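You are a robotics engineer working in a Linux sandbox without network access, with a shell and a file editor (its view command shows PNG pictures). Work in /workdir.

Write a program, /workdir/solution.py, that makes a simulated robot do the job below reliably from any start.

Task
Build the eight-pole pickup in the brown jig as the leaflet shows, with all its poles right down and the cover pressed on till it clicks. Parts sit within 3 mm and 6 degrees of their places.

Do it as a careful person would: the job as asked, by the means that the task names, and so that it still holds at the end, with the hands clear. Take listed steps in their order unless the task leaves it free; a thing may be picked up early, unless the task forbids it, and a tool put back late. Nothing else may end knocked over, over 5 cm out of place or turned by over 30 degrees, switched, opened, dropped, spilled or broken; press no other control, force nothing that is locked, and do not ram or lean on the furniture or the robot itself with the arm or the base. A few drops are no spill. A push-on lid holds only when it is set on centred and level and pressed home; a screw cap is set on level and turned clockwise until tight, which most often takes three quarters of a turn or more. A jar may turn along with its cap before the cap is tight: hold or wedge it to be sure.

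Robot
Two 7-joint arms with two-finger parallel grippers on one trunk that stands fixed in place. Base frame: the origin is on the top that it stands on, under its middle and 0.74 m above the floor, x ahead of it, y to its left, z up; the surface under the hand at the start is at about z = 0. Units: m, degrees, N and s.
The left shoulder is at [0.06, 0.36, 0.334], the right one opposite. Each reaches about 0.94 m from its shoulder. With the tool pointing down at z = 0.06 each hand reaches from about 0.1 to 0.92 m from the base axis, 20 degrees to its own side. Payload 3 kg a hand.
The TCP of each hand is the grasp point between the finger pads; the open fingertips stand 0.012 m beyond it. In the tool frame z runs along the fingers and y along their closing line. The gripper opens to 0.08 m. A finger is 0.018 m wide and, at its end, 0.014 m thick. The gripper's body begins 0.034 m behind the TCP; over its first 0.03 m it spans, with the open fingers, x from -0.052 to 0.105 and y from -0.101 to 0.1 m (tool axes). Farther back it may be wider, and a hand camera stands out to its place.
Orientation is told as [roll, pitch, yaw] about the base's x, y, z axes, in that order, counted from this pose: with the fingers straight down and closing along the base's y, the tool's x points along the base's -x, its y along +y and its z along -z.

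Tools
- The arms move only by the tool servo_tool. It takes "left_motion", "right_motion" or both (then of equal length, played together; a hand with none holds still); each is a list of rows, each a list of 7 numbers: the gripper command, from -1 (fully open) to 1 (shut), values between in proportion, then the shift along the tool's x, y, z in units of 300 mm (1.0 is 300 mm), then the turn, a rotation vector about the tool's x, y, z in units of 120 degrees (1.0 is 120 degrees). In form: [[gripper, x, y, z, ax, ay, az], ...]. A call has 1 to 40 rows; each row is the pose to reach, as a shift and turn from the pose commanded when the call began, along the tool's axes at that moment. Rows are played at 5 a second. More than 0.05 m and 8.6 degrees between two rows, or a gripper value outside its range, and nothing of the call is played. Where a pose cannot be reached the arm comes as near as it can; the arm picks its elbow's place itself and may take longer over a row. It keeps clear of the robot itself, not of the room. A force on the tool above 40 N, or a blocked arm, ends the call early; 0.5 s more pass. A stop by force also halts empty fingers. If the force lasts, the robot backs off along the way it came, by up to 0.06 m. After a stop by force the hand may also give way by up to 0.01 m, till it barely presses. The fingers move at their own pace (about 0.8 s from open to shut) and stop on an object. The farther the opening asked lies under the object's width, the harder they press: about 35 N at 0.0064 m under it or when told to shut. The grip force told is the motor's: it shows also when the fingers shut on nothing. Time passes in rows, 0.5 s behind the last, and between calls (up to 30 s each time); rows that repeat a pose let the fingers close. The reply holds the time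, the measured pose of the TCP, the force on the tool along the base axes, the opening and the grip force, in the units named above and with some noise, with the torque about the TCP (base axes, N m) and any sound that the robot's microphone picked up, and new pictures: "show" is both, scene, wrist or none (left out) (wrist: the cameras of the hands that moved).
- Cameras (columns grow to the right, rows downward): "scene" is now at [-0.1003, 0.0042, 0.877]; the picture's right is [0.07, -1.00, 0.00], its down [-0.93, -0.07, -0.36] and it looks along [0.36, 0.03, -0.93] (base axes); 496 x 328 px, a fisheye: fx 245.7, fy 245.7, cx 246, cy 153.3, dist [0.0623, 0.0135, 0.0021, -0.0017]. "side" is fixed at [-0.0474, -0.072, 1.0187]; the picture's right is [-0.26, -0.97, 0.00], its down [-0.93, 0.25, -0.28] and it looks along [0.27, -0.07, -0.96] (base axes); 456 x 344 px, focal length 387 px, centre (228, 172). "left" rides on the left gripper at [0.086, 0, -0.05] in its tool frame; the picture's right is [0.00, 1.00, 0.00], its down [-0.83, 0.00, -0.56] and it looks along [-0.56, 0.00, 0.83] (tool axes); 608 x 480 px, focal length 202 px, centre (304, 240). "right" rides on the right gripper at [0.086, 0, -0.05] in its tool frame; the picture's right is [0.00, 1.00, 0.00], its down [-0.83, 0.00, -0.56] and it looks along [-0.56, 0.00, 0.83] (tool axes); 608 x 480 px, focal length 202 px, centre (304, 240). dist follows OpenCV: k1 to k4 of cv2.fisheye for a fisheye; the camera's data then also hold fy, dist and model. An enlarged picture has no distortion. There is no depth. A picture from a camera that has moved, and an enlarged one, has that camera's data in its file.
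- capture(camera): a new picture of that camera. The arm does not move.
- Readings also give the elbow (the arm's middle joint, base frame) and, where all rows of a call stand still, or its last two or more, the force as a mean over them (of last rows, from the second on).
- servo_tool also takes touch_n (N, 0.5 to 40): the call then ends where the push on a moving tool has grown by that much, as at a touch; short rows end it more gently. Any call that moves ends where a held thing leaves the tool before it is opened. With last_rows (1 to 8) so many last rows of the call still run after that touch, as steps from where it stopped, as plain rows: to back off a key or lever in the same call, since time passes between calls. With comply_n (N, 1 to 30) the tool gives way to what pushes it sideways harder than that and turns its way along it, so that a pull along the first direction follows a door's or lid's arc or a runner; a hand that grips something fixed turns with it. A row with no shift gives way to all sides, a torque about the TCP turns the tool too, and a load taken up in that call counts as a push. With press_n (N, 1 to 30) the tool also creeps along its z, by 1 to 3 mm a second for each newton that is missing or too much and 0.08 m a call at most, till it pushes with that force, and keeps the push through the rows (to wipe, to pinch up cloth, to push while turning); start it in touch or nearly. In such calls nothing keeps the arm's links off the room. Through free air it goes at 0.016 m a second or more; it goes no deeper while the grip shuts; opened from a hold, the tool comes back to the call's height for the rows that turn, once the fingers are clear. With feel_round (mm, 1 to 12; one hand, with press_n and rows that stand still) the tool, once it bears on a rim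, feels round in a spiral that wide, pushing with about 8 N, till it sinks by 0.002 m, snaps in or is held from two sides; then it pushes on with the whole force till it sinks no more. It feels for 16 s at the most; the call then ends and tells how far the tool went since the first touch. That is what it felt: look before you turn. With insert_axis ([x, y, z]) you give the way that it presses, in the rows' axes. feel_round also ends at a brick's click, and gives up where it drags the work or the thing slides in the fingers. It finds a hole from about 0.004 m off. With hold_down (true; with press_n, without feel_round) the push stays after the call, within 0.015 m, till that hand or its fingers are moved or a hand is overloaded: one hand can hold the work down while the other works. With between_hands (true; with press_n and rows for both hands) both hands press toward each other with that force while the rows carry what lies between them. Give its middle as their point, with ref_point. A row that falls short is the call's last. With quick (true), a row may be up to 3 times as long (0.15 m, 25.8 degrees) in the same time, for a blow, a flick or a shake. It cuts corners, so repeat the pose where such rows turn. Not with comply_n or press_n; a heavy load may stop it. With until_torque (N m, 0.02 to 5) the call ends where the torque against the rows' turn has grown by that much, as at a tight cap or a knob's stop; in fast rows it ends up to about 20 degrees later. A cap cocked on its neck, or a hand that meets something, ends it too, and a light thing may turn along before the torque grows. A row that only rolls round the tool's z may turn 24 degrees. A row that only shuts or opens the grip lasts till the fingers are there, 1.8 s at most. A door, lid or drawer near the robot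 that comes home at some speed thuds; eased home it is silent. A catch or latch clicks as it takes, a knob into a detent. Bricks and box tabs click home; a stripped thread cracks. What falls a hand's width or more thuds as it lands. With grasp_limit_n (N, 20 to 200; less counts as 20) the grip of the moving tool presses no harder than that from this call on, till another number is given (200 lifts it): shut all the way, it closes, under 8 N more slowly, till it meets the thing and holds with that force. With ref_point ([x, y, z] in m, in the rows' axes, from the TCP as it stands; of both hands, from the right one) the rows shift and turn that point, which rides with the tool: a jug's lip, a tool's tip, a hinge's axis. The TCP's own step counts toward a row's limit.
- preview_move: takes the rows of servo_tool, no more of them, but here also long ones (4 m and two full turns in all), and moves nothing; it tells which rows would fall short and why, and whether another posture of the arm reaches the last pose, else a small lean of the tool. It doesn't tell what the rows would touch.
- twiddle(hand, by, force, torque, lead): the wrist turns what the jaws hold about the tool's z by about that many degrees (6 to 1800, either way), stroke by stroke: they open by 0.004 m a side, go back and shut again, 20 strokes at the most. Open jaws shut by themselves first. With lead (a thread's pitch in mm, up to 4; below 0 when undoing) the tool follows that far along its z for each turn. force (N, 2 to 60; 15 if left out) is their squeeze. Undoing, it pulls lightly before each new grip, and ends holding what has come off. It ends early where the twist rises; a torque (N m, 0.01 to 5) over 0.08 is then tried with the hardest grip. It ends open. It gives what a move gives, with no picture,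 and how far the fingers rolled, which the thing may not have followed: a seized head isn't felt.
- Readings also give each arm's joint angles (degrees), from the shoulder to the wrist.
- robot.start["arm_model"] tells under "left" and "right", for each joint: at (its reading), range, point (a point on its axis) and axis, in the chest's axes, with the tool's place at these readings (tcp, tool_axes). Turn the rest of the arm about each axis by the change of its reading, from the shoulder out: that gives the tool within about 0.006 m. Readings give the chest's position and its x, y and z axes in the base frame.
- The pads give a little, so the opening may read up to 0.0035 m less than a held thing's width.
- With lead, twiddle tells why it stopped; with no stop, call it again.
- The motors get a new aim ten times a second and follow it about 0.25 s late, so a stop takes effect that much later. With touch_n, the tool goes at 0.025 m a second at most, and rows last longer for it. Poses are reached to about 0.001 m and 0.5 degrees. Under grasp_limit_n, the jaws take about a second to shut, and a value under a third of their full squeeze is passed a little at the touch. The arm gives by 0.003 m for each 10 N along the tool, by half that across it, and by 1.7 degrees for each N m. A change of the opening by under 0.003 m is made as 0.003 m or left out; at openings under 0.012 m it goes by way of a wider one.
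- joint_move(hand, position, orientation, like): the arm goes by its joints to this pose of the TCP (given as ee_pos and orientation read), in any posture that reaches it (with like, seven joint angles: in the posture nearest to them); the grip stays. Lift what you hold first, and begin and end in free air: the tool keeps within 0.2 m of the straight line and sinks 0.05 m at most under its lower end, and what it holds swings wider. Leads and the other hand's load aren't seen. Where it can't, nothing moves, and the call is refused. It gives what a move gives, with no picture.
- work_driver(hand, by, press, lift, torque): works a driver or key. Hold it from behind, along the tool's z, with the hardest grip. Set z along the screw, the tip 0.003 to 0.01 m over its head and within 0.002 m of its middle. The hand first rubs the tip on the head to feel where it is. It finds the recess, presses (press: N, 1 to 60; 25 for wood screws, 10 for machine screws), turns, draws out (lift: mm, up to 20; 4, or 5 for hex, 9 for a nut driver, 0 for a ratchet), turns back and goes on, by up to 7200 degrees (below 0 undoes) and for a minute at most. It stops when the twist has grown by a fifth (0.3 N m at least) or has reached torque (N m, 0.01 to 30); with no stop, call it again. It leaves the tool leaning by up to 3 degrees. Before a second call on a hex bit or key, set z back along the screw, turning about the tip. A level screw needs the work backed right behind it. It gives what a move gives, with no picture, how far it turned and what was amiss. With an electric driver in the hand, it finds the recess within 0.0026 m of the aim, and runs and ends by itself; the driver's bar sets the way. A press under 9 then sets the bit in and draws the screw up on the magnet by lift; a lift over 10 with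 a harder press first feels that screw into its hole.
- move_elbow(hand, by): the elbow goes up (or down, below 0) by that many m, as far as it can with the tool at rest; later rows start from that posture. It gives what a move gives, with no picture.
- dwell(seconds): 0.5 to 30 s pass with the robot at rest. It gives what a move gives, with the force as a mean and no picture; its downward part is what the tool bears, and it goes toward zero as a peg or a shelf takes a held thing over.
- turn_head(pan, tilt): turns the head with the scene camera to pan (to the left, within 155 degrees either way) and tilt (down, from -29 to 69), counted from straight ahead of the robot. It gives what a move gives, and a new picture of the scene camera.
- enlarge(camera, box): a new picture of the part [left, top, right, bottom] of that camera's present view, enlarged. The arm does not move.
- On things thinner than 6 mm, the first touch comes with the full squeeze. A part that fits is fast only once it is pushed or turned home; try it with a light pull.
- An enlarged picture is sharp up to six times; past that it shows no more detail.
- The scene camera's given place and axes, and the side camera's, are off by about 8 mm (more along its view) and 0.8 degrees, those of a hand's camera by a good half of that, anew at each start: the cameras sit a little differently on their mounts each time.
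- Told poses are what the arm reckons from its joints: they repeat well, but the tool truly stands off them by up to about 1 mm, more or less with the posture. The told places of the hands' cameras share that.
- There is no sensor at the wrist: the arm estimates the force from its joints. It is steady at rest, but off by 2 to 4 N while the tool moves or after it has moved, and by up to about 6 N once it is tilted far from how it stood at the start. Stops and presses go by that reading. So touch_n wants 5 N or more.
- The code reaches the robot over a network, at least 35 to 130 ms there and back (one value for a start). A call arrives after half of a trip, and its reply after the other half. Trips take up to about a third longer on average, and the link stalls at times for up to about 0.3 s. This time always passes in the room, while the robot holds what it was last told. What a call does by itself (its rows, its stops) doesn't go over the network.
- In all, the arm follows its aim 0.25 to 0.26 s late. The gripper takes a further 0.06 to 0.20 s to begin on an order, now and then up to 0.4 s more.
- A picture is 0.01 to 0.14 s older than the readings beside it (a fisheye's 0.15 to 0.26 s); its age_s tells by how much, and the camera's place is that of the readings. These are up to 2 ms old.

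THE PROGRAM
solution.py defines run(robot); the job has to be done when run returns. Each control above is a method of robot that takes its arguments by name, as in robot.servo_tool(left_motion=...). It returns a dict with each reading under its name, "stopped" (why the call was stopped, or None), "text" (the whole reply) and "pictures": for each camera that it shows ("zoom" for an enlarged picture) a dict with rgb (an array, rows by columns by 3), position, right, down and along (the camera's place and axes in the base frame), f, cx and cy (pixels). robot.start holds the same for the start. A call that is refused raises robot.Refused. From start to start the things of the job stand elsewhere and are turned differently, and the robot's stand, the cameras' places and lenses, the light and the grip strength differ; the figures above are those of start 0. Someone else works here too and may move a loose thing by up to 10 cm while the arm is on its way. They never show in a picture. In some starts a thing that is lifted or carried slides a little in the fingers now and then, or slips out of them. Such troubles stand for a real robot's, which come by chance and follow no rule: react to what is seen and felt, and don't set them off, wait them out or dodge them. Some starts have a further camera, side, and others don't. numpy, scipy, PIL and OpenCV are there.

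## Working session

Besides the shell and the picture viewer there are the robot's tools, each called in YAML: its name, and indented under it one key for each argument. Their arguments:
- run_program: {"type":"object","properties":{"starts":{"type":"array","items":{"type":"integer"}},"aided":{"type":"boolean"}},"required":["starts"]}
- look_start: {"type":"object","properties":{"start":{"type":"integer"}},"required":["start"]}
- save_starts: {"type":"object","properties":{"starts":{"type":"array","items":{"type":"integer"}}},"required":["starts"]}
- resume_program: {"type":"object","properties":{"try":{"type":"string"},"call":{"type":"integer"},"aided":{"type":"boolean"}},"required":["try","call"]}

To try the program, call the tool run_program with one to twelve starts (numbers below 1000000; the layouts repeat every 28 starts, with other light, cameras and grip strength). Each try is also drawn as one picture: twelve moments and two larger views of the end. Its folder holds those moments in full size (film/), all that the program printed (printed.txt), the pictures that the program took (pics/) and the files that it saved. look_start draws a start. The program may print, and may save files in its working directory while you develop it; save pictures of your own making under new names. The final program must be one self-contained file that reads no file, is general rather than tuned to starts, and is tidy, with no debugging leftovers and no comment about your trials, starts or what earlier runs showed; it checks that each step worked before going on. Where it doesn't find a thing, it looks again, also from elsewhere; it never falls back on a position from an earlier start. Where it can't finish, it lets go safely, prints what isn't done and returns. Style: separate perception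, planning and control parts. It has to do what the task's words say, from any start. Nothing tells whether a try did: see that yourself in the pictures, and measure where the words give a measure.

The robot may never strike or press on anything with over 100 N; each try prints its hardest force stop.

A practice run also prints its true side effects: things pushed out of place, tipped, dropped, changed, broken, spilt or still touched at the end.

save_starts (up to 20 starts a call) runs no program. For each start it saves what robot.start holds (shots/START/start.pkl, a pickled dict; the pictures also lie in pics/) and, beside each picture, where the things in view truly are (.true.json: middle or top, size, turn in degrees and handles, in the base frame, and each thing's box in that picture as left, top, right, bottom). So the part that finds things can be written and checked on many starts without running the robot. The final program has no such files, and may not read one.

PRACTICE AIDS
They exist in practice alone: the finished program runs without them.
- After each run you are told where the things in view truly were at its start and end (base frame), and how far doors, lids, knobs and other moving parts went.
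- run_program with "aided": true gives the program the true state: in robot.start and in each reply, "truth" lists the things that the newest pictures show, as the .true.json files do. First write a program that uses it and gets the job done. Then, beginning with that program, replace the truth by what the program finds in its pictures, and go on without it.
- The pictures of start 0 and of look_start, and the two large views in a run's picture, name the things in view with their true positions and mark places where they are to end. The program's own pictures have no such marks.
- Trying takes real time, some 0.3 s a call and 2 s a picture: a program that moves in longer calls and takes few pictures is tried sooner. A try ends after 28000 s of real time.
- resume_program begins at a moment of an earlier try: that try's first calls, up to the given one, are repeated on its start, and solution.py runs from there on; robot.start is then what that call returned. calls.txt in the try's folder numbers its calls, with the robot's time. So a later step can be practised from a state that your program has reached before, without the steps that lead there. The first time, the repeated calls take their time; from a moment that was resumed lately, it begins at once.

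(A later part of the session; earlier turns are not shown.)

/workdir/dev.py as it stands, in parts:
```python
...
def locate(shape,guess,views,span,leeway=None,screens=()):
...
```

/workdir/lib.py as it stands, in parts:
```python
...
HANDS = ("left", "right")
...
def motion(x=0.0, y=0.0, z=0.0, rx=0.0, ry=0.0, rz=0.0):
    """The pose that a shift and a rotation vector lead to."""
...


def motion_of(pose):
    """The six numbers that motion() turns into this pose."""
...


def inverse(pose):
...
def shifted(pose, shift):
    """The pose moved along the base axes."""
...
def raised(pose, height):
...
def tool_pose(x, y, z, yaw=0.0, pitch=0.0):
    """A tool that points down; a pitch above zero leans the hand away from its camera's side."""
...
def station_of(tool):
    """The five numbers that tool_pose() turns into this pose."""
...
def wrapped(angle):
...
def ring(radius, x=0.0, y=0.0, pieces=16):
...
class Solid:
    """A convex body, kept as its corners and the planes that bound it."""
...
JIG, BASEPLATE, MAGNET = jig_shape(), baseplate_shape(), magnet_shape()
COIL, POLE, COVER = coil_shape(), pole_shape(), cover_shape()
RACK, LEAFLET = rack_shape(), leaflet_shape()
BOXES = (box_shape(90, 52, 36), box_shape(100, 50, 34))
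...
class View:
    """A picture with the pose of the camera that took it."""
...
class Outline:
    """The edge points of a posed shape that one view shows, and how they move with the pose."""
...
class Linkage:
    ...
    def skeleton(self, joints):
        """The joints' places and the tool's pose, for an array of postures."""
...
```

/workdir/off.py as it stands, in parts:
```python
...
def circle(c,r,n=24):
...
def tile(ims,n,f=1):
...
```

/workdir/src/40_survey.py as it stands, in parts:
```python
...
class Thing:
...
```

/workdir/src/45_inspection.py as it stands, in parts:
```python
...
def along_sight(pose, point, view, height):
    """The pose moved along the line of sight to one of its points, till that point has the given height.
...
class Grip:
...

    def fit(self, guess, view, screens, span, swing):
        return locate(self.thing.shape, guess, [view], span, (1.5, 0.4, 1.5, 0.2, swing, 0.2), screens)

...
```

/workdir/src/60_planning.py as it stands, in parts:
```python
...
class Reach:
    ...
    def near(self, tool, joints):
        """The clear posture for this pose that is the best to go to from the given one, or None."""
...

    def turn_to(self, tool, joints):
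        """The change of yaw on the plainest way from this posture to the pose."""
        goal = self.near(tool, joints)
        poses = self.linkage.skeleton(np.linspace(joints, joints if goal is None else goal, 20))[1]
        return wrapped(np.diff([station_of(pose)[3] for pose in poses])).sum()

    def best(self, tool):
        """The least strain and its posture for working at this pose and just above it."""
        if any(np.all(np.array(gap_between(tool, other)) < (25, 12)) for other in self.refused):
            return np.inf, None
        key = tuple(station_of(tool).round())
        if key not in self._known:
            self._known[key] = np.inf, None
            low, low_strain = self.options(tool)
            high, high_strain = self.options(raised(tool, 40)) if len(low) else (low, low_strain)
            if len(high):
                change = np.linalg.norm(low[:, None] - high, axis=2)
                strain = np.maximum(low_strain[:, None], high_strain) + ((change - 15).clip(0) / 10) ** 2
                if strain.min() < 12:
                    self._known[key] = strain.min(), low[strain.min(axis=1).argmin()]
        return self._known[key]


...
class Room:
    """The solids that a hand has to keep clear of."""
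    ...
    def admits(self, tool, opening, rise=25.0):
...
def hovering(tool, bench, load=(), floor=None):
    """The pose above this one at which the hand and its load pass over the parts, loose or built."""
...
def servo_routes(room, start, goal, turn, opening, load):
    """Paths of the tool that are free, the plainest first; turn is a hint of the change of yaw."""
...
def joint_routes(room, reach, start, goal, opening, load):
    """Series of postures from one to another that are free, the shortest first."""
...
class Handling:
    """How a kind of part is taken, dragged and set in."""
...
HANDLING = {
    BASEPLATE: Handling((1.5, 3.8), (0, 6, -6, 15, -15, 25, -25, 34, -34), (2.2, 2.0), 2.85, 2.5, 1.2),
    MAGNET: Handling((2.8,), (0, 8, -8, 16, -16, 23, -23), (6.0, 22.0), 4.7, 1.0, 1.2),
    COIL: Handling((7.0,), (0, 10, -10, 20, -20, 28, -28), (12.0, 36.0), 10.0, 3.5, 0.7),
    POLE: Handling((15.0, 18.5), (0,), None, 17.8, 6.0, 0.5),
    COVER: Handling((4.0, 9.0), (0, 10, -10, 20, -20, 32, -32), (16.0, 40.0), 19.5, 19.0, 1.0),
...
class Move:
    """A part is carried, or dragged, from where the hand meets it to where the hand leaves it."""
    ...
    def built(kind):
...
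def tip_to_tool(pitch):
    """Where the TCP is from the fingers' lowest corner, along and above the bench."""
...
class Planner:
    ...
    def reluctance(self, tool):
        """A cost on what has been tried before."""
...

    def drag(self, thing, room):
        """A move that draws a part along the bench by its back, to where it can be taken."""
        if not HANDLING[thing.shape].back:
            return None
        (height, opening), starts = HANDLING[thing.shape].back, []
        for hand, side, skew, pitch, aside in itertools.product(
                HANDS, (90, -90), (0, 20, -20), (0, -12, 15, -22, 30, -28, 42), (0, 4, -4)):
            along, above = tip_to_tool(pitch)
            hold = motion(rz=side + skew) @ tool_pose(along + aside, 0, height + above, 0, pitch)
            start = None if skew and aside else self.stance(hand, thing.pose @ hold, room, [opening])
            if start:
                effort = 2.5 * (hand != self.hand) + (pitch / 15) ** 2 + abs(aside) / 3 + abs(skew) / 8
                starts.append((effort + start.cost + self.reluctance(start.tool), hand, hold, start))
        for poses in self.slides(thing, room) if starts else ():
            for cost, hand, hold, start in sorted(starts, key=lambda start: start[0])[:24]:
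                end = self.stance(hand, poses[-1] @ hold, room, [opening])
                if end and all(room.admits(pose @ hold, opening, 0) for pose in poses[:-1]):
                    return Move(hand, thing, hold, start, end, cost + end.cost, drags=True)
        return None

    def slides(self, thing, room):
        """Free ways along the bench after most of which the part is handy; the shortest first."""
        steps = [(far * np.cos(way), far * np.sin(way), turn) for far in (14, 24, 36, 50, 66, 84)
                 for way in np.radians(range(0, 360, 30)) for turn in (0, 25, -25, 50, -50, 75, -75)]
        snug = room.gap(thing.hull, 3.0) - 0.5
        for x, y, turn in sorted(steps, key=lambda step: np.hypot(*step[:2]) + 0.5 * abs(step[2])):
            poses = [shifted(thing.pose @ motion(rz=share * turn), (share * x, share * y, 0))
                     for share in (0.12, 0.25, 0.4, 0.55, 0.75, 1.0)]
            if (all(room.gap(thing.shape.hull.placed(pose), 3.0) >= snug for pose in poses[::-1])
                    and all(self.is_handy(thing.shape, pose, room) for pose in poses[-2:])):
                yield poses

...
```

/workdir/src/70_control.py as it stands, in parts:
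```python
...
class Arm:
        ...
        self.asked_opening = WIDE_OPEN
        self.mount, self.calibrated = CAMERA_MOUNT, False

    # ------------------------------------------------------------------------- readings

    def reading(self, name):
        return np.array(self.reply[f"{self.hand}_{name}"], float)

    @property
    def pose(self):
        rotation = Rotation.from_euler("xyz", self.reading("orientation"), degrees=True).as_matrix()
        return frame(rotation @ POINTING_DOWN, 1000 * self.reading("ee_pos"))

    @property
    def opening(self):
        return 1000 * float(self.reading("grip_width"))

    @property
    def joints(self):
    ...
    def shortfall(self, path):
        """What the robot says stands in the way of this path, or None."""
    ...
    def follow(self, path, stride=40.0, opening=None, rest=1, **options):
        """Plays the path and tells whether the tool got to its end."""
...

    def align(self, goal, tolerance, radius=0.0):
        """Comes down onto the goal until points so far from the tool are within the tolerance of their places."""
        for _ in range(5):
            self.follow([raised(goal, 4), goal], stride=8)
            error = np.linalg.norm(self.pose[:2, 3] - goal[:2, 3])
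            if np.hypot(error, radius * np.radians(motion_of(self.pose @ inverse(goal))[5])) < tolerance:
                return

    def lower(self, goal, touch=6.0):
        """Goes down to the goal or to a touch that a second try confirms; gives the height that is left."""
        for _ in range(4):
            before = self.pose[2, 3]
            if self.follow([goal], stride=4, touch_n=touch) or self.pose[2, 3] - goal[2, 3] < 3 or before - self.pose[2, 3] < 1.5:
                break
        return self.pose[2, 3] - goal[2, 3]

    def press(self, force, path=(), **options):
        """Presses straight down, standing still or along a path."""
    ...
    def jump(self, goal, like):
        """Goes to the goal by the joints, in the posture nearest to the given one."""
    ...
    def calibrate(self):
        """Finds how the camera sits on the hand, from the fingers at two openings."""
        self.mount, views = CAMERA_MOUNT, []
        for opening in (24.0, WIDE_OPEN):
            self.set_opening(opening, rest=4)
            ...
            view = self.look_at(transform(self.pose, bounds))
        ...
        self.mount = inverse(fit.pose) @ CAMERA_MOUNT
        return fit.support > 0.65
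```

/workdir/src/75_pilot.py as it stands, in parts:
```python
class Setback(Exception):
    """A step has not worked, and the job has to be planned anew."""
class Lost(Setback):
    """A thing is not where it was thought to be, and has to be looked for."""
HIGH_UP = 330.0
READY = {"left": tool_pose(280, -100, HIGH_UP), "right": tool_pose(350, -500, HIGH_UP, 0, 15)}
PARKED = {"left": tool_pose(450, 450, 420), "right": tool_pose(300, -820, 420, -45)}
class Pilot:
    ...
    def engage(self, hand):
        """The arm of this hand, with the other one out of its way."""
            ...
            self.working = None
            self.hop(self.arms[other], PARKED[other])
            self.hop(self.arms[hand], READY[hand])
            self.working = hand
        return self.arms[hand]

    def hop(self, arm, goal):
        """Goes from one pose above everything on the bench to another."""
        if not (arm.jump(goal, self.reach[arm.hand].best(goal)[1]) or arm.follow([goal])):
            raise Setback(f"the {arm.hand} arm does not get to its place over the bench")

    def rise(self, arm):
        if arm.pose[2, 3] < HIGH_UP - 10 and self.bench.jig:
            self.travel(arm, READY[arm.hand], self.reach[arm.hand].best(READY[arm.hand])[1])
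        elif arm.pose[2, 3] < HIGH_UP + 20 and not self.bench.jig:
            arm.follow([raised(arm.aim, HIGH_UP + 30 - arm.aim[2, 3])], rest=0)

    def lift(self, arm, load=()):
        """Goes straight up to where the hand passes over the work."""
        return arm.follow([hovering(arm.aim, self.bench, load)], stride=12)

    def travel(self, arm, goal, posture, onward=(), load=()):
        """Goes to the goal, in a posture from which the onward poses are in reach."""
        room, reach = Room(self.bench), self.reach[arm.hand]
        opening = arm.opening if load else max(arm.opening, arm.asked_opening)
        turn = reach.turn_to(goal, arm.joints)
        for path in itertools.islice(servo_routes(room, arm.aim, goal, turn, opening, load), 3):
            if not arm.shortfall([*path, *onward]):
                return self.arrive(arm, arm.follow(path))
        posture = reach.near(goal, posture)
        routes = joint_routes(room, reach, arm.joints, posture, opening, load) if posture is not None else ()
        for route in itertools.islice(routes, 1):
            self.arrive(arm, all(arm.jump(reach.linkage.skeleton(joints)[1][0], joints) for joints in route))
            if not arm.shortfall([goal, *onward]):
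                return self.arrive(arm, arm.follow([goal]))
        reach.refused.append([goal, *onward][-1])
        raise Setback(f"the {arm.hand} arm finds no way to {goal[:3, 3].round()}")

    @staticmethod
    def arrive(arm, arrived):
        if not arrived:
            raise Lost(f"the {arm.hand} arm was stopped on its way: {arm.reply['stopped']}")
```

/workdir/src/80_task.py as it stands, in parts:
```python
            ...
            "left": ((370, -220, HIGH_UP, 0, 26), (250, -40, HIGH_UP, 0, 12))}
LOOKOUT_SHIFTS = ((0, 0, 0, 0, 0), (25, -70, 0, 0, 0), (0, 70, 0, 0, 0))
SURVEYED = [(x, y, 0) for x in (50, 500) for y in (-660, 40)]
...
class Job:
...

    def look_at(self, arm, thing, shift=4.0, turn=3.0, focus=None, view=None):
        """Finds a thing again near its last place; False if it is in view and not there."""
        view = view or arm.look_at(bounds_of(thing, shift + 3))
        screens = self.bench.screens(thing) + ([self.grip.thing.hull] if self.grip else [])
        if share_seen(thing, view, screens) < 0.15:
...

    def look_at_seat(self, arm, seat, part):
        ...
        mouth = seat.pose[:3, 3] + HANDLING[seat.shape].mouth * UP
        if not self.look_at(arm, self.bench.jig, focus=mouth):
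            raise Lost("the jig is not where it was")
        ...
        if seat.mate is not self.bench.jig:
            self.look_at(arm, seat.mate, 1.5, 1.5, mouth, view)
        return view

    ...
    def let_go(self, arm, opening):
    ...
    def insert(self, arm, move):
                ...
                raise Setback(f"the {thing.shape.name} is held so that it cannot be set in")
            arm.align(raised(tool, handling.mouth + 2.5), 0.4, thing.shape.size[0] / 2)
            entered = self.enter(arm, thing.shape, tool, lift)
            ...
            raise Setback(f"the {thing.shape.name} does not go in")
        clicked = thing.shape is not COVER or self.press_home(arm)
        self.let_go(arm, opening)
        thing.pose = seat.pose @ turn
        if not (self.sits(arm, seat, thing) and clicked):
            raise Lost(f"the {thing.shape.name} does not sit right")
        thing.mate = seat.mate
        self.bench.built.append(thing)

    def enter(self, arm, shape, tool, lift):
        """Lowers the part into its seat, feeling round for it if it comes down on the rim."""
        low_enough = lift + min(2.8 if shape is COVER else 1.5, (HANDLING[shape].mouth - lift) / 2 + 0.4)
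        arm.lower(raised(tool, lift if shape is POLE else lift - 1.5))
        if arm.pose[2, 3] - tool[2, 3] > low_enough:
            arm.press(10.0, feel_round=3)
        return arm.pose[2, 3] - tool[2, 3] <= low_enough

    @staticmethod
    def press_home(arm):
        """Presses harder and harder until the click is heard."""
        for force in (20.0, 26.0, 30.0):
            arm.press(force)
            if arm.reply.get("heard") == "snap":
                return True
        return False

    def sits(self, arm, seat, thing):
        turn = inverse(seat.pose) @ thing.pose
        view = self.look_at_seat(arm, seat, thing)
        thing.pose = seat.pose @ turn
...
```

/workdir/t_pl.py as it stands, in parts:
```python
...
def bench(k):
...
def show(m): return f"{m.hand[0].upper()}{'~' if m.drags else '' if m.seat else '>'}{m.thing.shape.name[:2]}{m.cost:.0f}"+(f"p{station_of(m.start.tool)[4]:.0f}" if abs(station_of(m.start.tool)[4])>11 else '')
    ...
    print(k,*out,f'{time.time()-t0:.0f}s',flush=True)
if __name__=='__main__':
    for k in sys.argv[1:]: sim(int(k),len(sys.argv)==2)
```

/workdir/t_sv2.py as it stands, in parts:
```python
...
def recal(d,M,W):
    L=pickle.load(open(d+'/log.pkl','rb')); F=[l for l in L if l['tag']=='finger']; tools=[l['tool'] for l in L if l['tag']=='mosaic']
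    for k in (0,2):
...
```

```bash
cd /workdir; cut -c1-230 runs/012_start0/trace.txt | head -75
```

```text
[1]    l follow t=1 [608.  -32.2 359.6  -0.    0. ] err [-0.2  0.8 -0.4] F [-2.  -0.3  0. ] w 80.0    
[2]    r follow t=2 [ 366.6 -549.9  360.2   -0.    -0.1] err [-0.8  0.8  0.2] F [ 0.9  0.4 -0.5] w 80.0    
[3]    l jump t=5 [450. 450. 420.  -0.   0.] True q [-13. -29.  -0. 134.  -0.  74. -13.] dq 0 w 80.0 
[4]    r jump t=6 [ 350. -500.  330.   -0.   15.] True q [-23. -32.   1. 148.  -5.  78. -21.] dq 0 w 80.0 
[5]    r follow t=7 [ 350.2 -500.4  360.8   -0.2   14.7] err [ 0.2 -0.4  0.8] F [ 1.  -0.5 -1.4] w 80.0    
[6]    r jump t=8 [ 380. -560.  330.   -0.   26.] True q [-35. -15.   8. 133. -10.  85. -24.] dq 2 w 80.0 
[7]    r follow t=10 [ 380.2 -560.3  330.2   -0.2   26.2] err [ 0.2 -0.3  0.2] F [1.  1.1 0.2] w 24.3    
[9]    r follow t=12 [ 380.2 -560.3  330.2   -0.2   26.2] err [ 0.2 -0.3  0.2] F [1.  1.  0.2] w 80.0    
[10] cal right True [-1.89 -3.05  0.26 -0.16  0.23 -0.01]
[18]    r jump t=15 [ 300. -380.  330.   -0.   18.] True q [ -6. -46.   2. 156.  -0.  87.  -5.] dq 0 w 80.0 
[26]    r follow t=16 [ 299.7 -380.2  359.8   -0.2   17.8] err [-0.3 -0.2 -0.2] F [-0.1  0.3 -1.4] w 80.0    
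[27]    r jump t=19 [ 300. -820.  420.  -45.    0.] True q [-58.  -8.  -4. 114.  -0.  73. -17.] dq 0 w 80.0 
[28]    l jump t=21 [ 280. -100.  330.   -0.    0.] True q [ 47.  -6.  17. 126.   2.  60.  63.] dq 2 w 80.0 
[29]    l follow t=22 [279.5 -99.8 359.7  -0.   -0.2] err [-0.5  0.2 -0.3] F [-1.2  0.1 -2. ] w 80.0    
[30]    l jump t=24 [ 370. -220.  330.   -0.   26.] True q [46. 30. 13. 76. 15. 88. 55.] dq 2 w 80.0 
[31]    l follow t=26 [ 370.  -220.4  329.6   -0.    26.1] err [ 0.  -0.4 -0.4] F [-1.1  0.6 -1.2] w 24.3    
[33]    l follow t=28 [ 370.  -220.4  329.6   -0.    26.1] err [ 0.  -0.4 -0.4] F [-1.3  0.5 -1. ] w 80.0    
[34] cal left True [ 0.39  1.15 -3.98 -0.74  0.19  0.18]
[42]    l jump t=32 [250. -40. 330.  -0.  12.] True q [ 58. -14.   2. 134.  12.  67.  55.] dq 0 w 80.0 
[49] SURVEY True (324.35,-196.03,0.00) yaw 90.08 tilt [0.01 0.01] [('cover', 339.0, -67.0, 8.0, 0.69), ('baseplate', 246.0, -261.0, 9.0, 0.69), ('coil', 224.0, -44.0, 6.0, 0.69), ('coil', 110.0, -219.0, 6.0, 0.56), ('magnet', 143.
[49] MOVE baseplate ('left', 'baseplate', 'seat', 1.8, '[ 242. -256.   15.  -50.   10.]', np.float64(57.6), '[ 324. -190.   29.  -90.   10.]')
[51]    l follow t=58 [ 241.6 -256.    46.9  -49.8   10.1] err [-0.19  0.06  0.01] F [-0.4 -0.2 -0.1] w 57.9    
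[51]    arrived q [66. 44.  7. 96. -2. 50. 24.] planned [73. 47. -0. 95.  5. 47. 19.] clear [7.]
[52]   sighting baseplate sup 0.81 n 373 moved [ 0.    1.43 -0.09 -0.    0.    0.02] f 616
[53]   sighting jig sup 0.59 n 404 moved [ 0.77 -1.19  0.2  -0.    0.   -0.13] f 378
[54]    l follow t=60 [ 242.8 -255.5   35.1  -49.7   10. ] err [-0.03 -0.41  0.21] F [-0.3  0.1  0.6] w 57.9    
[55]    l follow t=62 [ 242.1 -254.7   14.9  -49.7   10. ] err [-0.73  0.39  0.02] F [1.4 0.9 0.8] w 57.9 {'touch_n': 8.0}   
[56]    l follow t=64 [ 242.1 -254.7   15.   -49.7   10. ] err [-0.66  0.35  0.12] F [1.3 0.9 1.1] w 46.4    
[57]   fit baseplate sup 0.76 n 350 moved [ 0.52 -0.07 -0.13 -0.15  0.05 -0.02] f 510
[58]    l follow t=65 [ 242.6 -255.2   49.4  -49.7   10.1] err [-0.16 -0.15  0.3 ] F [-2.9  0.9 -2.9] w 46.4    
[60]    l follow t=67 [ 324.6 -189.8   49.1  -89.7    9.9] err [ 0.22 -0.18  0.09] F [-2.5 -2.3 -2. ] w 46.4    
[60]    arrived q [ 56.  39.  10. 105. -15.  46. -15.] planned [ 67.  41.  -1. 104.  -5.  44. -21.] clear [104.]
[61]   sighting jig sup 0.70 n 290 moved [ 0.06  0.37 -0.35 -0.   -0.    0.02] f 441
[62]   fit baseplate sup 0.71 n 349 moved [-0.08  0.01  0.12 -0.12 -0.03 -0.  ] f 454
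[63]    l follow t=69 [ 325.3 -188.7   34.5  -89.9   10. ] err [-0.14 -0.2   0.16] F [-1.7 -1.4  0.1] w 46.4    
[64]    l follow t=70 [ 325.5 -188.9   29.1  -89.9   10. ] err [ 0.06 -0.4   1.61] F [-2.4 -0.6  1.3] w 46.4 {'touch_n': 6.0} NO stopped in row 3 (left hand): the force on the tool changed by as much as was asked; the commanded po
[64] ENTER baseplate True lift 0.0 off [ 0.06 -0.4   0.11]
[65]    l follow t=72 [ 325.5 -188.9   29.   -89.9   10. ] err [ 0.   0.  -0.1] F [-2.5 -0.3  1.3] w 53.4    
[66]    l follow t=73 [ 325.5 -188.9   47.   -89.9   10. ] err [0.   0.   0.03] F [-1.5 -0.2 -1.6] w 53.4    
[67]   sighting jig sup 0.57 n 584 moved [-0.13  0.13  0.33  0.    0.01 -0.08] f 435
[68]   seated_fit baseplate sup 0.78 n 373 moved [-0.09  0.09  0.09 -0.11 -0.06  0.03] f 528
[68] SITS baseplate True (0.7768426105880343, np.float64(0.0907352707243187), array([-0.09,  0.09,  0.09, -0.11, -0.06,  0.03])) rel [-0.   -0.09  0.  ]
[68] MOVE magnet ('left', 'magnet', 'seat', 0.5, '[ 143. -118.   15. -122.   -0.]', np.float64(22.8), '[ 325. -195.   31.  -90.    0.]')
[70]    l follow t=76 [ 142.4 -116.9   52.6 -122.6    0.2] err [-0.18  0.63  0.1 ] F [-2.2 -0.7  1.4] w 22.4    
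[70]    arrived q [ 57.  24.  20. 138. -24.  21. -25.] planned [ 79.  28.   1. 138.  -2.  14. -41.] clear [18.]
[71]   sighting magnet sup 0.83 n 126 moved [-1.15  0.38 -0.04  0.   -0.    0.08] f 906
[72]    l follow t=78 [ 143.2 -117.1   21.4 -122.5    0.2] err [-0.33 -0.36 -0.1 ] F [-0.9  0.8  0.2] w 22.4    
[73]    l follow t=79 [ 143.  -116.9   14.2 -122.5   -0.1] err [-0.53 -0.16 -0.6 ] F [-0.2 -1.1  0.9] w 22.4 {'touch_n': 8.0}   
[74]    l follow t=82 [ 143.  -116.9   14.2 -122.5   -0.1] err [-0.4  -0.12 -0.45] F [-0.4 -0.8  1.1] w 10.9    
[75]   fit magnet sup 0.66 n 66 moved [-0.36 -0.16 -0.32  0.03 -0.02  0.02] f 798
[76]    l follow t=83 [ 142.9 -116.4   55.1 -122.5   -0.1] err [-0.5   0.38 -0.13] F [-1.9 -2.  -2.3] w 10.9    
[78]    l follow t=85 [ 326.3 -195.5   55.4  -89.9    0. ] err [0.76 0.58 0.2 ] F [-1.1  0.9 -2.6] w 10.9    
[78]    arrived q [ 52.  37.  12. 111. -14.  33. -17.] planned [ 64.  38.   1. 111.  -1.  31. -25.] clear [112.]
[79]   sighting jig sup 0.64 n 398 moved [ 0.52 -0.07  0.35 -0.    0.    0.07] f 446
[80]   sighting baseplate sup 0.80 n 186 moved [-0.01  0.16  0.22 -0.   -0.   -0.03] f 621
[80]   fit magnet sup 0.73 n 64 moved [ 0.87 -0.05 -0.78  0.01 -0.64  0.01] f 621
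[81]    l follow t=87 [ 326.  -195.9   37.7  -89.9    0. ] err [0.24 0.2  0.1 ] F [-0.3  0.1 -0.7] w 10.9    
[82]    l follow t=88 [ 326.1 -195.8   34.2  -89.9    0. ] err [0.34 0.3  0.8 ] F [-0.7 -0.7  1.4] w 10.9 {'touch_n': 6.0}   
[82] ENTER magnet True lift 4.5 off [0.34 0.3  3.8 ]
[83]    l follow t=90 [ 326.  -195.8   34.2  -89.9    0. ] err [0.2  0.27 0.7 ] F [-1.5  0.6  2.4] w 18.9    
[84]    l follow t=91 [ 326.  -195.3   52.7  -89.9    0. ] err [0.2  0.77 0.18] F [-1.2  0.4 -1.6] w 18.9    
[85]   sighting jig sup 0.66 n 386 moved [ 0.34 -0.1   0.15  0.    0.   -0.01] f 440
[86]   sighting baseplate sup 0.70 n 238 moved [ 0.17 -0.12 -0.1  -0.    0.01  0.1 ] f 770
[86]   seated_fit magnet sup 0.84 n 96 moved [ 3.71  0.76 -4.59 11.28  0.71 -0.09] f 770
[86] SITS magnet False (0.8394475365011042, np.float64(1.3237101781858303), array([ 3.71,  0.76, -4.59, 11.28,  0.71, -0.09])) rel [ 3.71  0.76 -4.59]
[87]    l follow t=94 [ 326.  -195.4   52.6  -89.9    0. ] err [0.17 0.58 0.06] F [-1.3  0.5 -1.5] w 22.7    
[88]    l follow t=95 [ 326.  -195.4   52.6  -89.9    0. ] err [0.17 0.58 0.06] F [-0.9  0.3 -1.3] w 22.7    
[88] !! Setback: the magnet does not sit right.
[90]    l follow t=98 [280.  -99.1 330.1   0.1  -0.1] err [0.  0.9 0.1] F [-2.6 -0.2 -1.4] w 22.7    
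[90]    arrived q [ 55.  -6.   9. 126.   1.  60.  64.] planned [ 49.  -6.  15. 126.   2.  60.  63.] clear [144.]
[91]    l jump t=101 [450. 450. 420.  -0.   0.] True q [-12. -29.  -0. 134.  -0.  74. -13.] dq 1 w 22.7 
[92]    r jump t=102 [ 350. -500.  330.   -0.   15.] True q [-23. -32.   1. 148.  -6.  78. -21.] dq 0 w 80.0 
[93]    r jump t=104 [ 405. -630.  330.   -0.   26.] True q [  6.  -6. -36. 123. -16.  86. -25.] dq 2 w 80.0 
[101]    r jump t=107 [ 325. -450.  330.   -0.   18.] True q [-21. -38.   5. 152.  -2.  83. -17.] dq 0 w 80.0 
[109]    r jump t=110 [ 300. -820.  420.  -45.    0.] True q [-58.  -8.  -4. 114.  -1.  73. -17.] dq 1 w 80.0 
```

```bash
cd /workdir; grep -v -E "follow|jump" runs/012_start4/trace.txt | cut -c1-230 | tail -62
```

```text
[84]   sighting baseplate sup 0.55 n 197 moved [ 0.28  0.05 -0.14 -0.   -0.    0.16] f 784
[84]   fit magnet sup 0.78 n 61 moved [-0.31 -0.09  0.09 -0.02  0.12  0.03] f 784
[86] ENTER magnet True lift 3.5 off [ 0.07 -0.4   2.53]
[89]   sighting jig sup 0.43 n 339 moved [-0.95  0.4  -0.34  0.   -0.    0.03] f 524
[90]   sighting baseplate sup 0.55 n 227 moved [ 0.21 -0.54 -0.18 -0.    0.    0.23] f 1045
[90]   seated_fit magnet sup 0.53 n 114 moved [-1.17  0.43  0.43 -0.39  0.35  0.09] f 1045
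[90] SITS magnet True (0.5323957843094209, np.float64(0.5923867391336822), array([-1.17,  0.43,  0.43, -0.39,  0.35,  0.09])) rel [-0.41  0.42  0.  ]
[90] MOVE coil ('left', 'coil', 'seat', 0.6, '[  82. -135.   20. -105.   10.]', np.float64(33.5), '[ 313. -194.   42.  -90.   10.]')
[92]    arrived q [ 78.  25.   9. 130. -12.  35.  -7.] planned [ 64.  32.  21. 128. -27.  34.   3.] clear [7.]
[93]   sighting coil sup 0.63 n 288 moved [-0.71 -0.32 -0.19 -0.    0.   -0.12] f 673
[97]   fit coil sup 0.61 n 216 moved [ 0.25  0.13 -0.11 -0.01  0.04  0.  ] f 555
[100]    arrived q [ 65.  37.   2. 106.  -7.  47. -19.] planned [ 69.  39.  -3. 105.  -3.  45. -21.] clear [90.]
[101]   sighting jig sup 0.53 n 347 moved [-0.21  0.05  0.11  0.    0.   -0.06] f 466
[102]   sighting baseplate sup 0.80 n 150 moved [-0.24  0.71 -0.46  0.    0.    0.12] f 508
[102]   fit coil sup 0.52 n 216 moved [-0.01  0.01 -0.04 -0.01  0.09 -0.02] f 508
[104] ENTER coil True lift 0.0 off [ 0.21 -0.54 -0.1 ]
[107]   sighting jig sup 0.53 n 428 moved [-0.05 -0.53 -0.4  -0.    0.   -0.06] f 446
[108]   sighting baseplate sup 0.47 n 304 moved [ 0.23 -1.17  1.23 -0.   -0.   -0.2 ] f 544
[108]   seated_fit coil sup 0.56 n 289 moved [-0.69  0.99 -0.07  0.02  0.39 -0.06] f 544
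[108] SITS coil True (0.5571040830696571, np.float64(1.24509147851548), array([-0.69,  0.99, -0.07,  0.02,  0.39, -0.06])) rel [-0.75  0.99  0.  ]
[108] MOVE coil ('left', 'coil', 'drag', 2.5, '[ 447. -131.   24.  -17.    0.]', 36.0, '[ 426. -143.   24.   33.    0.]')
[110]    arrived q [ 62.  38. -10. 109.  11.  34.  28.] planned [ 51.  41.   0. 108.  -0.  31.  35.] clear [90.]
[111]   sighting coil sup 0.54 n 320 moved [ 0.42 -0.93 -0.65 -0.    0.   -0.03] f 702
[116]   sighting coil sup 0.45 n 315 moved [ 1.86  2.82 -1.64  0.    0.   -2.87] f 553
[116] MOVE coil ('left', 'coil', 'seat', 2.1, '[ 419. -134.   21.  130.   20.]', np.float64(33.5), '[ 336. -205.   43.  -90.   20.]')
[117]    SHORT 12 [ 419. -134.   21.  130.   20.] row 7, 8, 9, 10, 11, 12 (row 7: the arm would meet the robot's body; short by 0.0 m and 103.0 degrees; another posture of the arm reaches the last pose)
[118]    SHORT 16 [ 419. -134.   21.  130.   20.] row 9, 10, 11, 12, 13, 14, 15, 16 (row 9: the arm would meet the robot's body; short by 0.0 m and 106.0 degrees; another posture of the arm reaches the last pose)
[119]    SHORT 16 [ 419. -134.   21.  130.   20.] row 9, 10, 11, 12, 13, 14, 15, 16 (row 9: the arm would meet the robot's body; short by 0.0 m and 103.0 degrees; another posture of the arm reaches the last pose)
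[128]    arrived q [  56.   34.   -3.  125.   -5.    1. -171.] planned [  57.   39.   -3.  123.   -2.   -2. -173.] clear [97.]
[129]   sighting coil sup 0.59 n 282 moved [-0.41  0.5  -0.24 -0.    0.    0.  ] f 652
[133]   fit coil sup 0.46 n 212 moved [ 0.38  0.04 -0.39 -0.05  0.04  0.05] f 508
[136]    arrived q [101.  56. -44.  90.  29.  68. -40.] planned [ 70.  46.  -5.  90.  -5.  62. -21.] clear [8.]
[137]   sighting jig sup 0.47 n 343 moved [-0.4   0.14  0.05  0.    0.   -0.03] f 443
[138]   fit coil sup 0.56 n 212 moved [-0.09  0.12  0.23  0.04  0.34 -0.2 ] f 488
[140] ENTER coil True lift 5.5 off [ 0.37 -0.17  4.79]
[143]   sighting jig sup 0.46 n 427 moved [ 0.26 -0.3  -0.03  0.    0.    0.1 ] f 421
[144]   sighting baseplate sup 0.31 n 224 moved [-1.59  1.24  0.31 -0.   -0.    0.27] f 521
[144]   seated_fit coil sup 0.49 n 230 moved [ 2.04 -1.23 -0.26 -0.01  0.26 -0.5 ] f 521
[144] SITS coil False (0.4918729109618696, np.float64(2.2652604834914585), array([ 2.04, -1.23, -0.26, -0.01,  0.26, -0.5 ])) rel [ 2.04 -1.23 -0.26]
[146] !! Setback: the coil does not sit right.
[148]    arrived q [ 161.   31. -105.  124.   32.   68.   40.] planned [ 49.  -6.  15. 126.   2.  60.  63.] clear [57.]
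[168] !! ent call last):
  File "solution.py", line 2008, in run
    try: _run(robot)
         ~~~~^^^^^^^
  File "solution.py", line 1962, in run
    job.build()
    ~~~~~~~~~^^
  File "solution.py", line 1732, in build
    self.survey()
    ~~~~~~~~~~~^^
  File "solution.py", line 1751, in survey
    self.pilot.hop(arm, tool_pose(*np.add(station, shift)))
    ~~~~~~~~~~~~~~^^^^^^^^^^^^^^^^^^^^^^^^^^^^^^^^^^^^^^^^^
  File "solution.py", line 1668, in hop
            ~~~~~~~~^^^^^^^^^^^^^^^^^^^^^^^^^^^^^^^^^^^^^^^^^^
  File "solution.py", line 1975, in g
    r=f(*a,**k); after(r,*a,**k); return r
    orientation=orientation.tolist(), like=list(map(float, like)))
                                                ~~~^^^^^^^^^^^^^
TypeError: 'NoneType' object is not iterable
```

```bash
cd /workdir; cat > show.py <<'EOF'
# show.py run_dir call[:index] ...   overlays of logged fits
import sys,pickle,off
from lib import *
np.set_printoptions(suppress=True,precision=2,linewidth=200)
SH={s.name:s for s in (JIG,BASEPLATE,MAGNET,COIL,POLE,COVER,RACK,BOXES[0])}
def unpack(p):
    v=View(dict(rgb=cv2.imdecode(p['png'],1),f=p['f'],cx=p['c'][0]+.5,cy=p['c'][1]+.5),p['pose'],[Solid(c) for c in p['screens']],p['opening']); return v
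def load(d): return pickle.load(open(d+'/log.pkl','rb'))
def overlay(v,items,text=''):
    im=v.rgb[:,:,::-1].copy()
    for shape,pose,screens,col in items:
        for u in Outline(v,shape,pose,screens).pixels: cv2.circle(im,(int(u[0]*16),int(u[1]*16)),12,col,-1,cv2.LINE_AA,4)
    cv2.putText(im,text,(4,16),0,.5,(0,255,255),1); return im
if __name__=='__main__':
    ims=[]
    for a in sys.argv[1:]:
        if '/' in a: L=load(a); continue
        plain=a.endswith('p'); a=a.rstrip('p'); c,*i=a.split(':'); E=[e for e in L if e['call']==int(c) and e['tag']!='survey']
        if i: E=[E[int(i[0])]]
        v=unpack(E[0]['views'][0])
        ims.append(overlay(v,[] if plain else [(SH[e['shape']],e['fit'],[Solid(c) for c in e['screens']],col) for e,col in zip(E,[(0,255,0),(255,0,255),(255,255,0),(0,0,255)]*9)],f'{c} '+' '.join(f"{e['shape']} {e['support']:.2f}" for e in E)))
    cv2.imwrite('v/a.png',off.tile(ims,min(3 if len(ims)!=4 else 2,len(ims))))
EOF
python show.py runs/012_start0 80 86p 86 runs/012_start4 90 108 144
```

```text
(no output)
```

View /workdir/v/a.png

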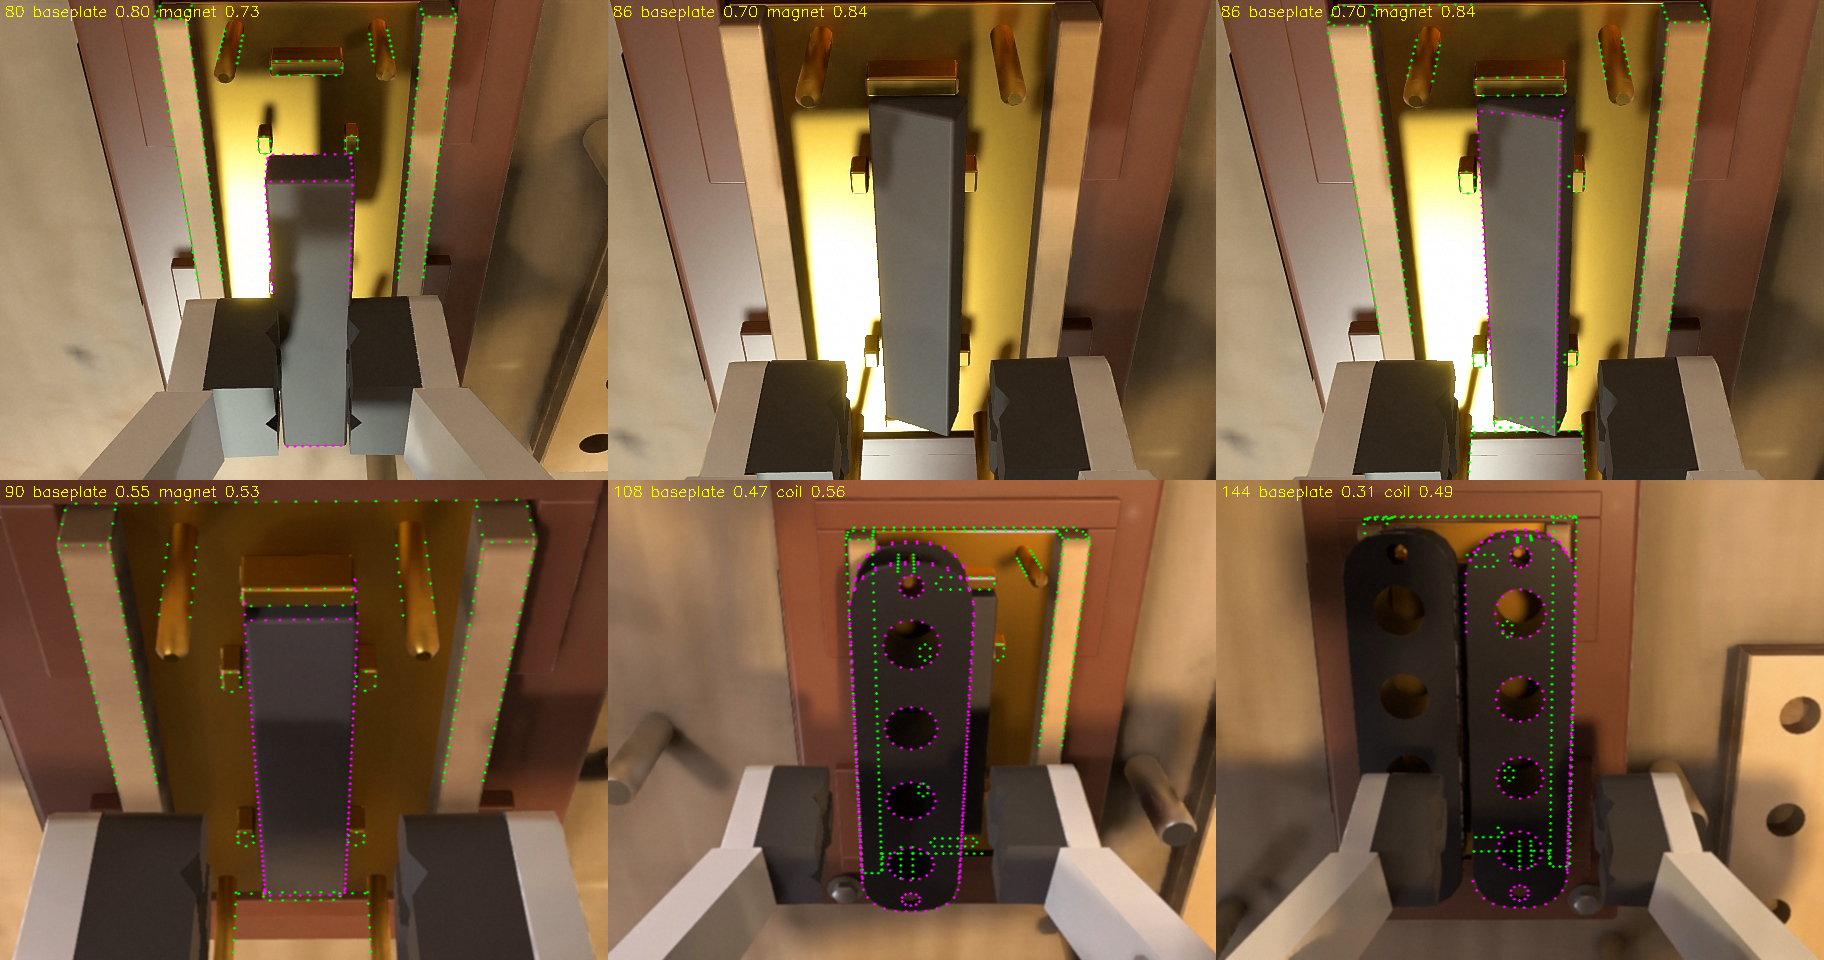

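```bash
cd /workdir; cat > ed.py <<'EOF'
def edit(p,*pairs):
    s=open('/workdir/src/'+p).read()
    for a,b in zip(pairs[::2],pairs[1::2]):
        if isinstance(a,tuple):
            i=s.index(a[0]); j=s.index(a[1],i) if a[1] else len(s); s=s[:i]+b+s[j:]
        else:
            assert s.count(a)==1,(s.count(a),a); s=s.replace(a,b)
    open('/workdir/src/'+p,'w').write(s)
EOF
python - <<'EOF'
from ed import edit
edit('45_inspection.py',("    def fit(self, guess","    @property\n    def load"),'''    def fit(self, guess, view, screens, span, swing, depth=1.5):
        return locate(self.thing.shape, guess, [view], span, (1.5, 0.4, depth, 0.2, swing, 0.2), screens)

    def follow_slide(self, tool, view, screens):
        """Takes account of how the part has moved in the fingers; False if it does not show."""
        before = tool @ self.seen
        fit = self.fit(before, view, screens, (6, 0, 6, 0, 9, 0), 4.0)
        slide = motion_of(inverse(before) @ along_sight(fit.pose, (0, 0, 0), view, before[2, 3]))
        if fit.support > 0.3 and (abs(slide[0]) > 0.45 or abs(slide[4]) > 1.5):
            change = inverse(tool) @ fit.pose @ inverse(self.seen)
            self.seen, self.pose = change @ self.seen, change @ self.pose
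        self.thing.pose = tool @ self.pose
        return fit.support > 0.3

''')
edit('60_planning.py',"MAGNET: Handling((2.8,), (0, 8, -8, 16, -16, 23, -23), (6.0, 22.0), 4.7, 1.0, 1.2)","MAGNET: Handling((3.3,), (0, 8, -8, 16, -16, 23, -23), (6.0, 22.0), 4.7, 1.4, 1.2)",
"POLE: Handling((15.0, 18.5), (0,), None,","POLE: Handling((15.0, 18.5), (0,), (24.0, 0.0),",
('    def turn_to(self','    def best(self'),'''    def plain_turn(self, tool, joints):
        """The change of yaw on the way from this posture to the pose; None if the arm has to be rearranged."""
        goal = self.near(tool, joints)
        if goal is None or np.abs(goal - joints)[[2, 4]].max() > 60 or min(goal[5], joints[5]) < 8:
            return None
        poses = self.linkage.skeleton(np.linspace(joints, goal, 20))[1]
        return wrapped(np.diff([station_of(pose)[3] for pose in poses])).sum()

''',
('    def drag(self, thing','    def slides(self'),'''    def presses(self, thing, room):
        """Cost, hand, hold and stance of each way to put the fingertips on a part's back; the best first."""
        (height, opening), found = HANDLING[thing.shape].back, []
        for hand, side, skew, pitch, aside in itertools.product(
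                HANDS, (90, -90), (0, 20, -20), (0, -12, 15, -22, 30, -28, 42), (0, 4, -4)):
            along, above = tip_to_tool(pitch)
            hold = motion(rz=side + skew) @ tool_pose(along + aside, 0, height + above, 0, pitch)
            stance = None if skew and aside else self.stance(hand, thing.pose @ hold, room, [opening])
            if stance:
                effort = 2.5 * (hand != self.hand) + (pitch / 15) ** 2 + abs(aside) / 3 + abs(skew) / 8
                found.append((effort + stance.cost + self.reluctance(stance.tool), hand, hold, stance))
        return sorted(found, key=lambda press: press[0])

    def drag(self, thing, room):
        """A move that draws a part along the bench by its back, to where it can be taken."""
        starts = self.presses(thing, room)[:24] if thing.shape is not POLE else []
        for poses in self.slides(thing, room) if starts else ():
            for cost, hand, hold, start in starts:
                end = self.stance(hand, poses[-1] @ hold, room, [start.opening])
                if end and all(room.admits(pose @ hold, start.opening, 0) for pose in poses[:-1]):
                    return Move(hand, thing, hold, start, end, cost + end.cost, drags=True)
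        return None

''')
edit('70_control.py',('    def align(self','    def lower(self'),'''    def align(self, goal, tolerance, radius=0.0):
        """Comes down onto the goal until points so far from the tool are about that near to their places."""
        for attempt in range(8):
            self.follow([raised(goal, 4), goal], stride=8)
            error = np.linalg.norm(self.pose[:2, 3] - goal[:2, 3])
            twist = radius * np.radians(motion_of(self.pose @ inverse(goal))[5])
            if np.hypot(error, twist) < tolerance * (1 + attempt / 10):
                return

''')
edit('75_pilot.py',('    def hop(self','    def lift(self'),'''    def hop(self, arm, goal):
        """Goes from one pose above everything on the bench to another; False if that is out of reach."""
        posture = self.reach[arm.hand].best(goal)[1]
        return posture is not None and (arm.jump(goal, posture) or arm.follow([goal]))

    def rise(self, arm):
        """Gets the hand above everything on the bench."""
        if arm.pose[2, 3] > HIGH_UP - 5:
            return
        if self.bench.jig:
            self.travel(arm, READY[arm.hand], self.reach[arm.hand].best(READY[arm.hand])[1])
        else:
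            arm.follow([raised(arm.aim, HIGH_UP + 30 - arm.aim[2, 3])], rest=0)

''',
'''            self.hop(self.arms[other], PARKED[other])
            self.hop(self.arms[hand], READY[hand])
''','''            if not (self.hop(self.arms[other], PARKED[other]) and self.hop(self.arms[hand], READY[hand])):
                raise Setback("the arms do not get out of each other's way")
''',
('    def travel(self','    @staticmethod'),'''    def travel(self, arm, goal, posture, onward=(), load=()):
        """Goes to the goal, in a posture from which the onward poses are in reach."""
        room, reach = Room(self.bench), self.reach[arm.hand]
        opening = arm.opening if load else max(arm.opening, arm.asked_opening)
        turn, posture = reach.plain_turn(goal, arm.joints), reach.near(goal, posture)
        arrived = turn is not None and self.go_straight(arm, room, goal, turn, onward, opening, load)
        if posture is not None and (not arrived or np.abs(arm.joints - posture)[[2, 4]].max() > 45):
            for route in itertools.islice(joint_routes(room, reach, arm.joints, posture, opening, load), 1):
                self.arrive(arm, all(arm.jump(reach.linkage.skeleton(joints)[1][0], joints) for joints in route))
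                arrived = self.go_straight(arm, room, goal, 0, onward, opening, load)
        if not (arrived or turn is None and self.go_straight(arm, room, goal, 0, onward, opening, load)):
            reach.refused.append([goal, *onward][-1])
            raise Setback(f"the {arm.hand} arm finds no way to {goal[:3, 3].round()}")

    def go_straight(self, arm, room, goal, turn, onward, opening, load):
        for path in itertools.islice(servo_routes(room, arm.aim, goal, turn, opening, load), 2):
            if not arm.shortfall([*path, *onward]):
                self.arrive(arm, arm.follow(path))
                return True
        return False

''')
edit('80_task.py',"((0, 0, 0, 0, 0), (25, -70, 0, 0, 0), (0, 70, 0, 0, 0))","((0, 0, 0, 0, 0), (-40, 55, 0, 0, 0), (-30, -30, 0, 0, 0))",
'''                self.pilot.hop(arm, tool_pose(*np.add(station, shift)))
                arm.calibrated = arm.calibrated or arm.calibrate()
                if arm.calibrated:
''','''                if self.pilot.hop(arm, tool_pose(*np.add(station, shift))) and (arm.calibrated or arm.calibrate()):
''',
"focus=None, view=None):","focus=None, view=None, hidden_by=()):",
"self.bench.screens(thing) + ([self.grip.thing.hull] if self.grip else [])","[*self.bench.screens(thing), *hidden_by]",
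"self.bench.jig, focus=mouth):","self.bench.jig, focus=mouth, hidden_by=[part.hull]):",
"1.5, 1.5, mouth, view)","1.5, 1.5, mouth, view, [part.hull])",
"handling.mouth + 2.5), 0.4,","handling.mouth + 2.5), 0.3,",
("        clicked = thing.shape","    def enter(self"),'''        clicked = thing.shape is not COVER or self.press_home(arm)
        self.let_go(arm, opening)
        for attempt in range(4):
            thing.pose = seat.pose @ turn
            if self.sits(arm, seat, thing) and clicked:
                thing.mate = seat.mate
                return self.bench.built.append(thing)
            if attempt < 3:
                arm, clicked = self.settle(seat, 2.0 + attempt) or clicked
        raise Lost(f"the {thing.shape.name} does not sit right")

    def settle(self, seat, radius):
        """Presses on a part that lies high and works it round in a small circle; True at a click."""
        presses = self.planner.presses(Thing(seat.shape, seat.pose), Room(self.bench))
        if not presses:
            raise Lost(f"the {seat.shape.name} cannot be pressed down")
        _, hand, _, stance = presses[0]
        arm = self.pilot.engage(hand)
        arm.asked_opening = stance.opening
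        self.pilot.travel(arm, hovering(raised(stance.tool, 12), self.bench), stance.posture, [stance.tool])
        arm.lower(raised(stance.tool, -2.0))
        circle = [shifted(arm.aim, (*point, 0)) for point in radius * ring(1.0, pieces=12)]
        arm.press(6.0, [*circle, circle[0], arm.aim])
        clicked = seat.shape is not COVER or self.press_home(arm)
        self.pilot.lift(arm)
        return arm, clicked

''',"arm, clicked = self.settle(seat, 2.0 + attempt) or clicked","arm, clicked = self.settle(seat, 2.0 + attempt)",
"lift if shape is POLE else lift - 1.5))","lift if shape is POLE else lift - 4))")
edit('70_control.py',"        return fit.support > 0.65","        self.calibrated = fit.support > 0.65\n        return self.calibrated")
EOF
./mk.sh dev.py; python -c "import solution"; cat > tr.sh <<'EOF'
#!/bin/bash
# tr.sh dir from to : trace lines between calls
awk -v a=$2 -v b=$3 '{c=substr($1,2)+0; if(c>=a&&c<=b) print}' $1/trace.txt | sed 's/np.float64//g; s/  */ /g' | cut -c1-${4:-210}
EOF
chmod +x tr.sh
```

```text
(no output)
```

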